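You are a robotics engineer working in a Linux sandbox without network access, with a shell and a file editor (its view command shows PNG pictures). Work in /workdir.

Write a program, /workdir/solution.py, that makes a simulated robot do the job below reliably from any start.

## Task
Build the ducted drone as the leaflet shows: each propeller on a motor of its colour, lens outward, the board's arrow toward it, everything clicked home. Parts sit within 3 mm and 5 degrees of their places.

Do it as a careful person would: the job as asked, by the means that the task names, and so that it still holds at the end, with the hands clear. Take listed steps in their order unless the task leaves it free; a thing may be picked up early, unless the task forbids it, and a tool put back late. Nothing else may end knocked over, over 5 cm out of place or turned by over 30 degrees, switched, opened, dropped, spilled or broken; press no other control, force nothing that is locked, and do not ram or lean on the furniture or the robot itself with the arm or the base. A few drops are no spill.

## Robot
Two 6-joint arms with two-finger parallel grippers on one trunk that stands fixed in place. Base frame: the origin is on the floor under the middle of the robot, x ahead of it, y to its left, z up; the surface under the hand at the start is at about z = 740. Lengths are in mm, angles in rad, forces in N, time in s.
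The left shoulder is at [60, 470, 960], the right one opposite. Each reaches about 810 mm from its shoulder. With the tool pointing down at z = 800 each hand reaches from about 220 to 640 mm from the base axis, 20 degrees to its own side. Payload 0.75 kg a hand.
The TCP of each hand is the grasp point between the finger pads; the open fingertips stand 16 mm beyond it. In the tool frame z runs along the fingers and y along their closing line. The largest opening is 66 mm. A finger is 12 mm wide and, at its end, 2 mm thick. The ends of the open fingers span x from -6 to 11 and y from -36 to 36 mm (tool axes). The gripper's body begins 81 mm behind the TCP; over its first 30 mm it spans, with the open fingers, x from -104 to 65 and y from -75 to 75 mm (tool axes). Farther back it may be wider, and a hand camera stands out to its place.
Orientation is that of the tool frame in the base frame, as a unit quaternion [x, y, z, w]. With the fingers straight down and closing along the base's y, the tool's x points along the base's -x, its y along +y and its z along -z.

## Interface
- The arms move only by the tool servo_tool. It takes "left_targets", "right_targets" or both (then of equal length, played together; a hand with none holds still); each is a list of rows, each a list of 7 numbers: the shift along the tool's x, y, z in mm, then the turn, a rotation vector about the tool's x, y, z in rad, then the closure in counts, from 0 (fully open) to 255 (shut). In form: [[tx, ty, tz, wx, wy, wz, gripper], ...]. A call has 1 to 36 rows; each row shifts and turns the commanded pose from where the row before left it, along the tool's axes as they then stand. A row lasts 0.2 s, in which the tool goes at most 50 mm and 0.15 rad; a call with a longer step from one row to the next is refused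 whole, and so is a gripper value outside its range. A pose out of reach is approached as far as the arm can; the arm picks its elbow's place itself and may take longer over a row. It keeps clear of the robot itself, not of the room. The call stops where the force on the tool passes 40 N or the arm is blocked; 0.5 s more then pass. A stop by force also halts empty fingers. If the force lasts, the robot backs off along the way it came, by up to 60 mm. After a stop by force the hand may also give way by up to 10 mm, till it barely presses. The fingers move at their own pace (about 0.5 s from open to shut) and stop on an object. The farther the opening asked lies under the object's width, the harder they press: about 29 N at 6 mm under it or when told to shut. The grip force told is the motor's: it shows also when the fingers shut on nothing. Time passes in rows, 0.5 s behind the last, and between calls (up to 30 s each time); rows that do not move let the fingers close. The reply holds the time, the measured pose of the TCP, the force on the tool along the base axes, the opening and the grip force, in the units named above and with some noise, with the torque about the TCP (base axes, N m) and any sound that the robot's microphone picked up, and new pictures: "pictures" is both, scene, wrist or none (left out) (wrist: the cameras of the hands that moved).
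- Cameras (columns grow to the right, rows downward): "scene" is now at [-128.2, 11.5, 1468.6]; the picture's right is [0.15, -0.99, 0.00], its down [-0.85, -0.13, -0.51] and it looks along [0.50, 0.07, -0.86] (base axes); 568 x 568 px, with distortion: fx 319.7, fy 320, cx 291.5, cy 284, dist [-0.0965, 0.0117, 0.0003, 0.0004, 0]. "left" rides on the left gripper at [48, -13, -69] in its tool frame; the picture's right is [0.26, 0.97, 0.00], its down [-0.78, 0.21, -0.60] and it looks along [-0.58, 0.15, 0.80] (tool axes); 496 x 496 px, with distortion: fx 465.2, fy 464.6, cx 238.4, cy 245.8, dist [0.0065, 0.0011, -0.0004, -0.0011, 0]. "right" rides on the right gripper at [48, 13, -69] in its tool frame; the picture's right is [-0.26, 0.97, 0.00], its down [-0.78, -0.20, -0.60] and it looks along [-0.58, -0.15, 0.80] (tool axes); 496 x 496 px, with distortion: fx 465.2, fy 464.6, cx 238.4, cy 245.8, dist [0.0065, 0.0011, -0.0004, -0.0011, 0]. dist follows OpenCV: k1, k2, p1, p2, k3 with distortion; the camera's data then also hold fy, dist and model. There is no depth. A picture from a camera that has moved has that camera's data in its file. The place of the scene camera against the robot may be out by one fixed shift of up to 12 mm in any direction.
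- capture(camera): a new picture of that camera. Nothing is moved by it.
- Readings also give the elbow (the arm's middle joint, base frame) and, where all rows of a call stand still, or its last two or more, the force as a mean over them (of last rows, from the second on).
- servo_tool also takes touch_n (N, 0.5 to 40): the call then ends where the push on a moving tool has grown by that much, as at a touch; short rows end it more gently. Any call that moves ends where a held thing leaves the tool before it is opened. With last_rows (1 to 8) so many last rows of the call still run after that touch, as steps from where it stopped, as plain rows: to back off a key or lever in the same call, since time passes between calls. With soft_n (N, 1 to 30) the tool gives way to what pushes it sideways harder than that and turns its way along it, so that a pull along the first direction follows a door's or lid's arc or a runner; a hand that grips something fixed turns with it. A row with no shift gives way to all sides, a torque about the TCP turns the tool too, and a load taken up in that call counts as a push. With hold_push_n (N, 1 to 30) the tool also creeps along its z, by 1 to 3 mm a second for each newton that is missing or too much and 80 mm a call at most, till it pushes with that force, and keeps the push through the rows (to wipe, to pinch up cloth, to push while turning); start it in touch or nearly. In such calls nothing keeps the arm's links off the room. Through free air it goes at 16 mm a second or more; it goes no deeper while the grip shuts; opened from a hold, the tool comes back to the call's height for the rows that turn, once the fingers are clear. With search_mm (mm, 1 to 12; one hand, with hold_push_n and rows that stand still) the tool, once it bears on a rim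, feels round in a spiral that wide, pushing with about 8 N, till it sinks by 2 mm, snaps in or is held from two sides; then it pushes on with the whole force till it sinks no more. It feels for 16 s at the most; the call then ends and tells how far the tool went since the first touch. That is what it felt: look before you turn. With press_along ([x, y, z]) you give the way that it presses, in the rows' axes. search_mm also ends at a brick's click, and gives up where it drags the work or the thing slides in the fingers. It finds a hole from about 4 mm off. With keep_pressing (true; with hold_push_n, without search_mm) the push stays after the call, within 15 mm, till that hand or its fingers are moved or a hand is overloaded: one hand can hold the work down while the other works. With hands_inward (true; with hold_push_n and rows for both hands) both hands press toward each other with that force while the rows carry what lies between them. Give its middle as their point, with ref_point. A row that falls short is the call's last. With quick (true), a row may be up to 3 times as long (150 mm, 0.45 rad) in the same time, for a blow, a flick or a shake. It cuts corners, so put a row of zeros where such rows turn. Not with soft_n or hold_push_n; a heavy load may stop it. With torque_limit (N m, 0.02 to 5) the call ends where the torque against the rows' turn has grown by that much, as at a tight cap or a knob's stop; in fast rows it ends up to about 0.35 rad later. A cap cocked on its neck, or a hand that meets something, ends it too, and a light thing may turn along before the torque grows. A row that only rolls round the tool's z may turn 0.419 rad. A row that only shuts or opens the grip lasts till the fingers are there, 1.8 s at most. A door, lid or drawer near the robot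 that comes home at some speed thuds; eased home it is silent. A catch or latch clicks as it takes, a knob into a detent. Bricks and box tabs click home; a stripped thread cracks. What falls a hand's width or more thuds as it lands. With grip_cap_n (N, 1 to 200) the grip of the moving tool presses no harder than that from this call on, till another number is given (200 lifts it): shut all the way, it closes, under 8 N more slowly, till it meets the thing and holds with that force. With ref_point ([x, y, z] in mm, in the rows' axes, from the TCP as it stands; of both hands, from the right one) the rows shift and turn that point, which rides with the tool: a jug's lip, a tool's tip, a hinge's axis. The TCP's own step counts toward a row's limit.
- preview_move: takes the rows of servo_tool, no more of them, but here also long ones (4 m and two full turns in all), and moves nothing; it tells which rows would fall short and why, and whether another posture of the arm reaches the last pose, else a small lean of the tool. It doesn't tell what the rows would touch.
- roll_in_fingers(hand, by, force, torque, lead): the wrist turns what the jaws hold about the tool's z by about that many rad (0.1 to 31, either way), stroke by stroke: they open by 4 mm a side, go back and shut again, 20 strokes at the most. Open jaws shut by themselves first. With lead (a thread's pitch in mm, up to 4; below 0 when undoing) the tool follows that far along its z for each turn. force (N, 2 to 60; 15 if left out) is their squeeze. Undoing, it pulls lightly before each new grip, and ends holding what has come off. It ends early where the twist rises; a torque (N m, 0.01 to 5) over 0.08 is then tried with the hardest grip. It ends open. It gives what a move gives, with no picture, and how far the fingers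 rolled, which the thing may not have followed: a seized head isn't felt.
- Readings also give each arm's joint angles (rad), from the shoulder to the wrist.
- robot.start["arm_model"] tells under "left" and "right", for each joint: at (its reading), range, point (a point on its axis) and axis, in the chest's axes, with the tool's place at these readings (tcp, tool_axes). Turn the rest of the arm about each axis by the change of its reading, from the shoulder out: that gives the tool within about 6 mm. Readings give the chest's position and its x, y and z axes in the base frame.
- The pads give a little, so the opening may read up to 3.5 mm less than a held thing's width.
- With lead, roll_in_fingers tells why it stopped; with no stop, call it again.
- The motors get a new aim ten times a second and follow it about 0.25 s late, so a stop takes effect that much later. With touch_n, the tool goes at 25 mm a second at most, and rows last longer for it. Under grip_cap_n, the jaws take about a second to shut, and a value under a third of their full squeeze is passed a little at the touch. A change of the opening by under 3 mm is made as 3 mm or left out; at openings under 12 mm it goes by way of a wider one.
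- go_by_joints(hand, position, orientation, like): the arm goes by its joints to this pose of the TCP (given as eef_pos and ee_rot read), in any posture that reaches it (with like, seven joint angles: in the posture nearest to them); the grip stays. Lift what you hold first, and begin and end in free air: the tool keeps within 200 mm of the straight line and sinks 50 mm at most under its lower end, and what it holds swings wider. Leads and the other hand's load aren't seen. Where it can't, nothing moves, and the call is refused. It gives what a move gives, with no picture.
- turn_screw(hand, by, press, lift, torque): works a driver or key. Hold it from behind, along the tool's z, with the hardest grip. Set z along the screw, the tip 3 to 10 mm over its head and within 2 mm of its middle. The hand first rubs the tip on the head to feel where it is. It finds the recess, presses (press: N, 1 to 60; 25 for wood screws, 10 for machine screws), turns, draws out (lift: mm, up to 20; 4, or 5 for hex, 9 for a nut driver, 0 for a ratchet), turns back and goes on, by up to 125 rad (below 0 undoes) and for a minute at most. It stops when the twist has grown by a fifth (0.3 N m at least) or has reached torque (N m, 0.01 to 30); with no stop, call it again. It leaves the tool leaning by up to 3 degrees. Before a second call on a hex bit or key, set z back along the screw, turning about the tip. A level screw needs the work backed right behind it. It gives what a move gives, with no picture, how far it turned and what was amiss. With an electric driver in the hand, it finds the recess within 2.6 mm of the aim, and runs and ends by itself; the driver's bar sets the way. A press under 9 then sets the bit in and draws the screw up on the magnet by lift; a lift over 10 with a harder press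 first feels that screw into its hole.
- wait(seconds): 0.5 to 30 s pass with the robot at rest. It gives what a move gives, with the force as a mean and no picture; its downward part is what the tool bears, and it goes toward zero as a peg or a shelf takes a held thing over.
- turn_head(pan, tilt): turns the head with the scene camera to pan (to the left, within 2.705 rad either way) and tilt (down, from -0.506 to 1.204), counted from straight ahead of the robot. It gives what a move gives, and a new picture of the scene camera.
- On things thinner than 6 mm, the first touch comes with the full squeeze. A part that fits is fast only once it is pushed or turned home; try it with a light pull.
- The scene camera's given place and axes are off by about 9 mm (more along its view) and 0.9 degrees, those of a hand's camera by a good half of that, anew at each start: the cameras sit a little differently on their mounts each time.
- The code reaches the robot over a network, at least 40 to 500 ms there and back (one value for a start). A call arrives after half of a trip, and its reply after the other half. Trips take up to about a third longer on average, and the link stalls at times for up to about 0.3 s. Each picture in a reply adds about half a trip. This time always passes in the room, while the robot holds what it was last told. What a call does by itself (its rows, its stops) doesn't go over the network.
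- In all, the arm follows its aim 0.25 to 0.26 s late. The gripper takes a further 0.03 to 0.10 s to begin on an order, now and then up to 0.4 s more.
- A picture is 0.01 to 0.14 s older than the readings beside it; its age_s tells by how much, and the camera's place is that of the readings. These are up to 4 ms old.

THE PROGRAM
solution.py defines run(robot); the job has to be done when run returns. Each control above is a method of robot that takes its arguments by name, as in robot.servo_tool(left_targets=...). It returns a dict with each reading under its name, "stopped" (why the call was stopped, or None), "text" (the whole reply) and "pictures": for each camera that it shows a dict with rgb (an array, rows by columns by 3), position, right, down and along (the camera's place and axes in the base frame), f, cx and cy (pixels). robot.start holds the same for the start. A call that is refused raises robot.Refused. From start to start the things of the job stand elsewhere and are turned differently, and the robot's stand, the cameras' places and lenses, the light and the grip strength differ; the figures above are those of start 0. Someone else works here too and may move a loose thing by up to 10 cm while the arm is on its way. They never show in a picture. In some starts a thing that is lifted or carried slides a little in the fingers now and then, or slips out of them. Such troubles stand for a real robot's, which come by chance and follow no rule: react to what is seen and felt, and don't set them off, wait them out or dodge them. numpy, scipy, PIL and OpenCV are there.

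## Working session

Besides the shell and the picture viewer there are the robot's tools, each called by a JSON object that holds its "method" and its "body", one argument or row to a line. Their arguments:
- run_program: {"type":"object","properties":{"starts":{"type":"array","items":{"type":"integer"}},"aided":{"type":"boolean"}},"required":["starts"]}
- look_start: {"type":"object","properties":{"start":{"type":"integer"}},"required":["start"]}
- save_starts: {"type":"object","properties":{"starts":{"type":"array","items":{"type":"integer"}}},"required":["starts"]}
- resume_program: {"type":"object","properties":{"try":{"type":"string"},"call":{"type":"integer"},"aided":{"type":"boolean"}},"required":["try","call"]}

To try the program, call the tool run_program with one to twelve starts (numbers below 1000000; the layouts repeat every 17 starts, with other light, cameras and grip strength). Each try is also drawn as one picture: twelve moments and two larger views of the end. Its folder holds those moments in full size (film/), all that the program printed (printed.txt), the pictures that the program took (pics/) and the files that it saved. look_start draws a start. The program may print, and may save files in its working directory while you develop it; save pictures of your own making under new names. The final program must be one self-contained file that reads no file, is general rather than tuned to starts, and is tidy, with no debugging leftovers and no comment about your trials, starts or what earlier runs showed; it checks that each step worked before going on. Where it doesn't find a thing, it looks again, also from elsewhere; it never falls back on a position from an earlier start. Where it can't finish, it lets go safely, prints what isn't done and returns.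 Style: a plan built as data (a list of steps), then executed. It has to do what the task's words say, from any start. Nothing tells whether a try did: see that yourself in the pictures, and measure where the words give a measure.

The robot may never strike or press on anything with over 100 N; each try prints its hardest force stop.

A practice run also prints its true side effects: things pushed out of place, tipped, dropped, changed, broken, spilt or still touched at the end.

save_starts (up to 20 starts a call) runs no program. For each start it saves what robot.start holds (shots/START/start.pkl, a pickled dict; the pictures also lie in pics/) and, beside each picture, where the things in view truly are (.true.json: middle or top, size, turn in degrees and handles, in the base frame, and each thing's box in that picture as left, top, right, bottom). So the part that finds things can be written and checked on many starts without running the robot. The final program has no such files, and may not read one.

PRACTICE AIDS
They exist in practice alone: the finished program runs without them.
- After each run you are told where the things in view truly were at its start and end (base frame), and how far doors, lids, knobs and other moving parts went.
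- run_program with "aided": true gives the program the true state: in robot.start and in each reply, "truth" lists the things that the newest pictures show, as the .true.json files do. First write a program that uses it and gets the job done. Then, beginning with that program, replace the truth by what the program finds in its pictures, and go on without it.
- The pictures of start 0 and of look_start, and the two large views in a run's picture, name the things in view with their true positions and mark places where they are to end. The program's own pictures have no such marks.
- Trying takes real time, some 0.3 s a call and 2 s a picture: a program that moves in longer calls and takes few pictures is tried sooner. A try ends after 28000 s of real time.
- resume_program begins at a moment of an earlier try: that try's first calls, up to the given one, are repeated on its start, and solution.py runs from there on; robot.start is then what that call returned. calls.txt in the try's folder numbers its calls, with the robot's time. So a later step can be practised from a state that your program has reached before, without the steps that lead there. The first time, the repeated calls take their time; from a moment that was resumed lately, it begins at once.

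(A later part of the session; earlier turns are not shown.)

View /workdir/v/a.png

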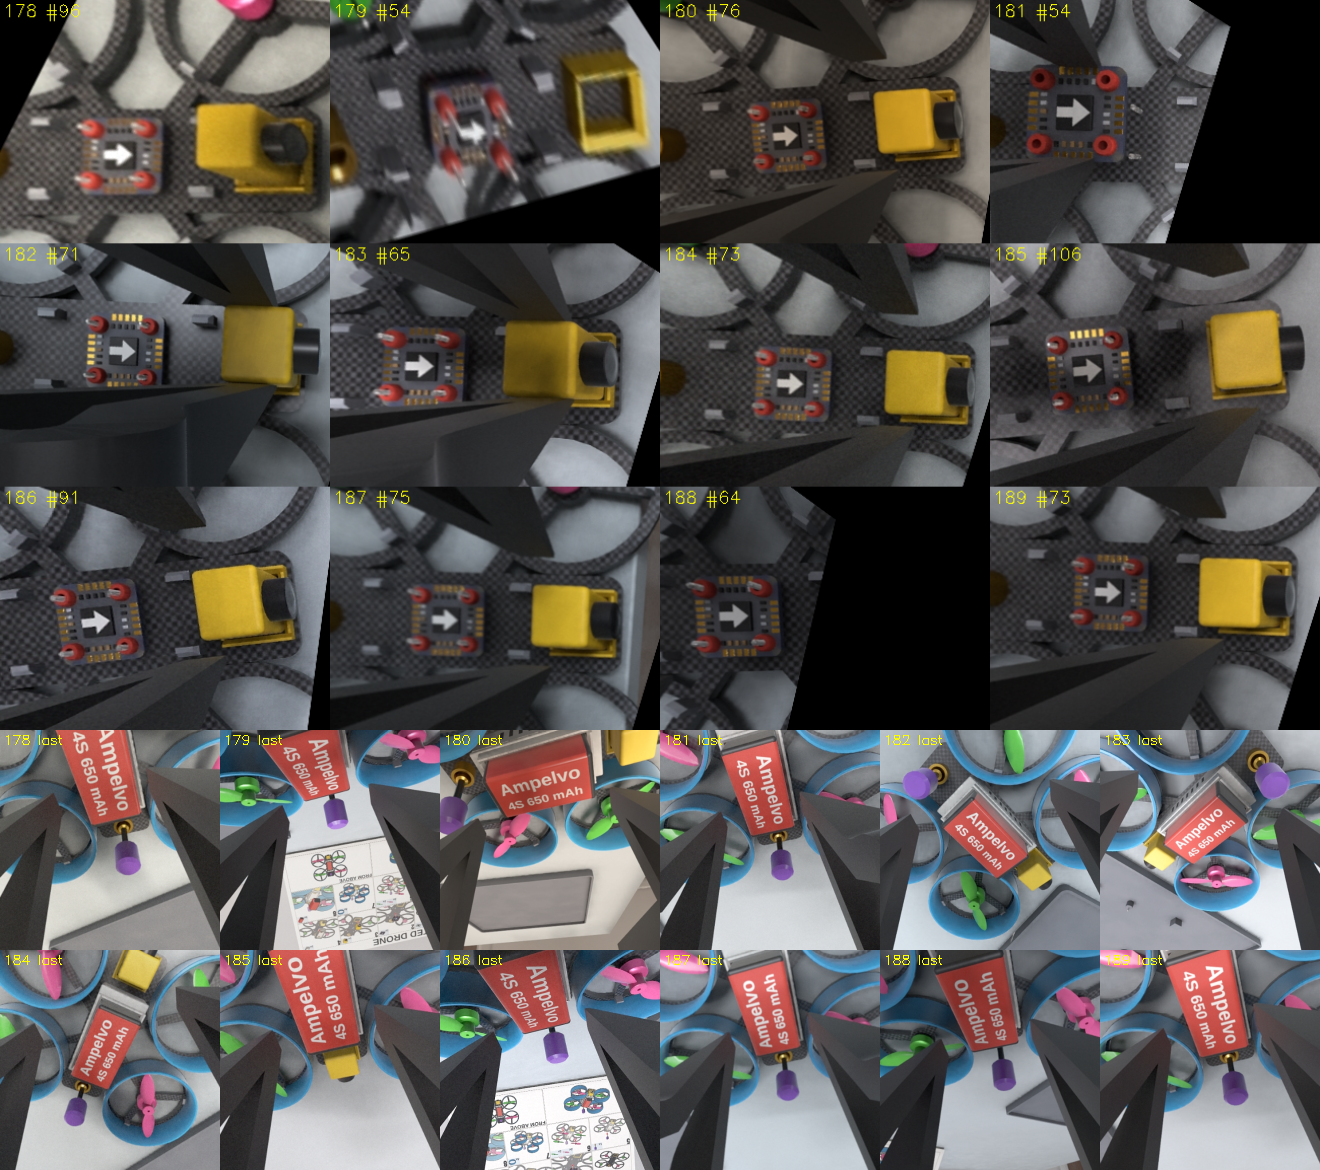

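View /workdir/v/c.png

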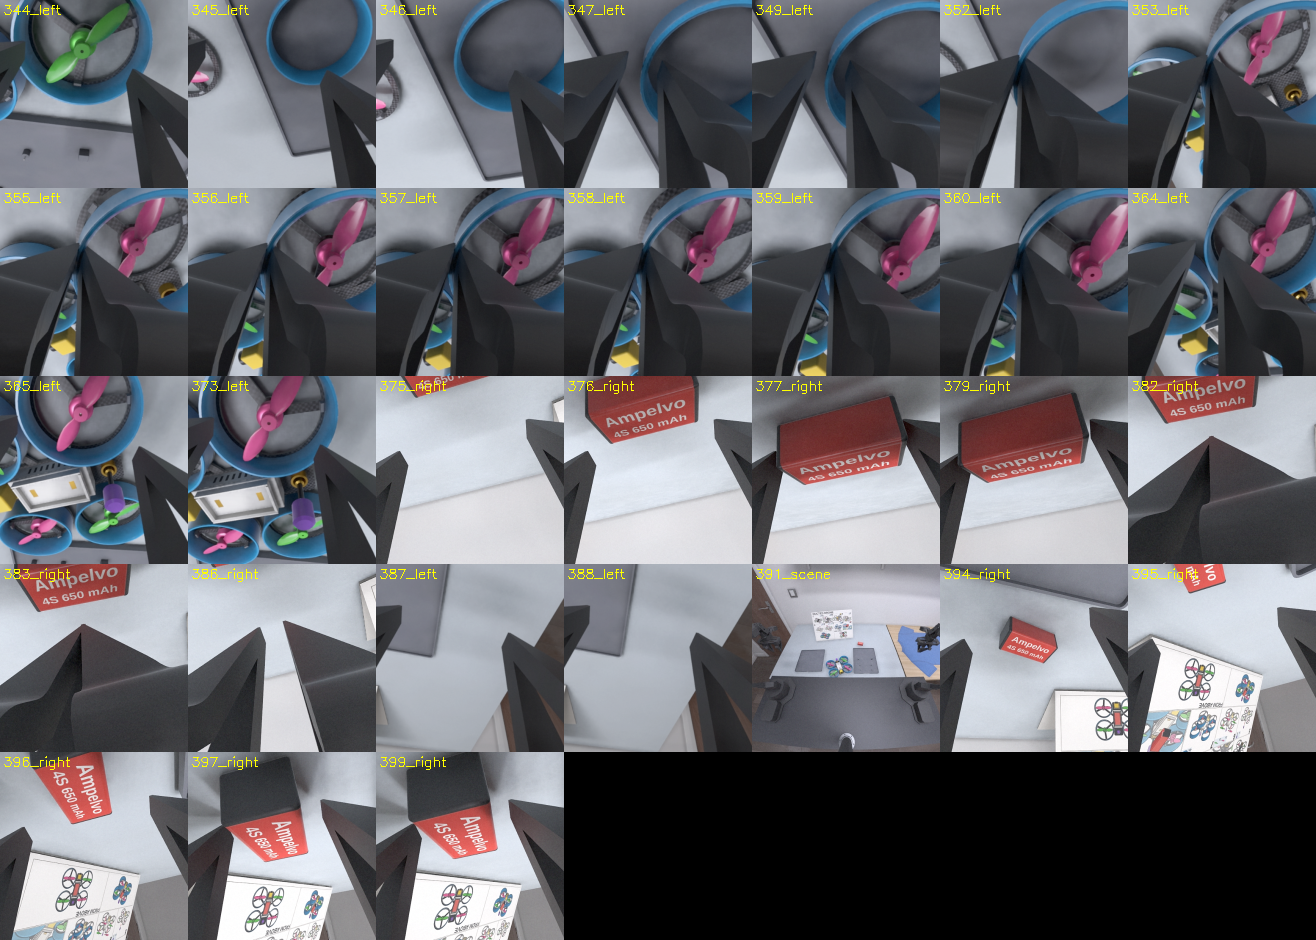

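```bash
cd /workdir && cmp solution.py old/final_038.py && echo same; python - <<'EOF'
import glob,cv2,numpy as np,json
rows=[]
for s in 181,183:
    fs=sorted(glob.glob(f'runs/038_start{s}/pics/*.png')); names=[f.split('/')[-1][:-4] for f in fs]
    # a recovery looks with the right hand, then with the left, at the same poses twice
    hits=[i for i in range(len(fs)-3) if int(names[i][:3])>240 and [n[4:] for n in names[i:i+4]]==['right','right','left','left'] and int(names[i+3][:3])-int(names[i][:3])<7]
    print(s,[names[i] for i in hits])
    i=hits[0]; pick=list(range(i-4,i))+list(range(i+2,i+10))
    t=[]
    for k in pick:
        im=cv2.resize((255*(cv2.imread(fs[k])/255)**0.7).astype(np.uint8),(200,200),interpolation=cv2.INTER_AREA); cv2.putText(im,f'{s} {names[k]}',(3,14),0,.45,(0,255,255),1); t.append(im)
    rows+=[np.hstack(t[:6]),np.hstack(t[6:])]
cv2.imwrite('v/b.png',np.vstack(rows))
EOF
```

```text
same
181 ['316_right']
183 ['262_right']
```

View /workdir/v/b.png

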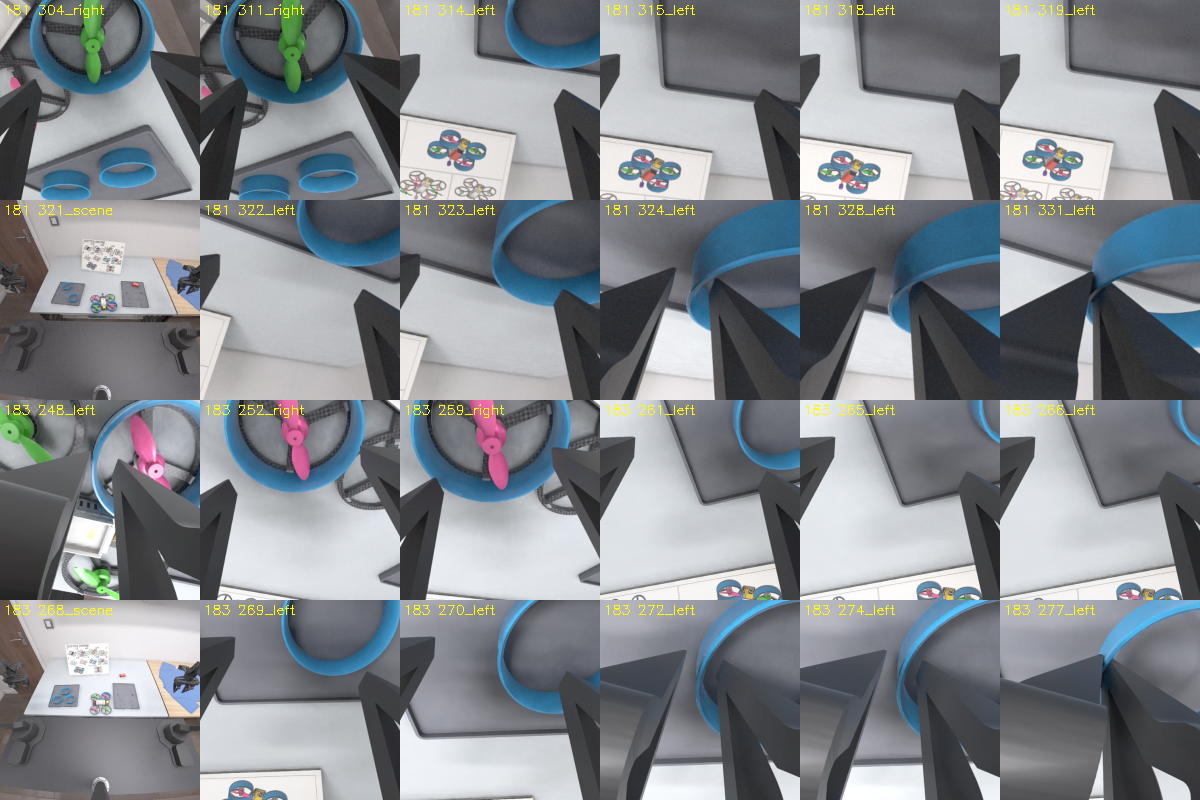

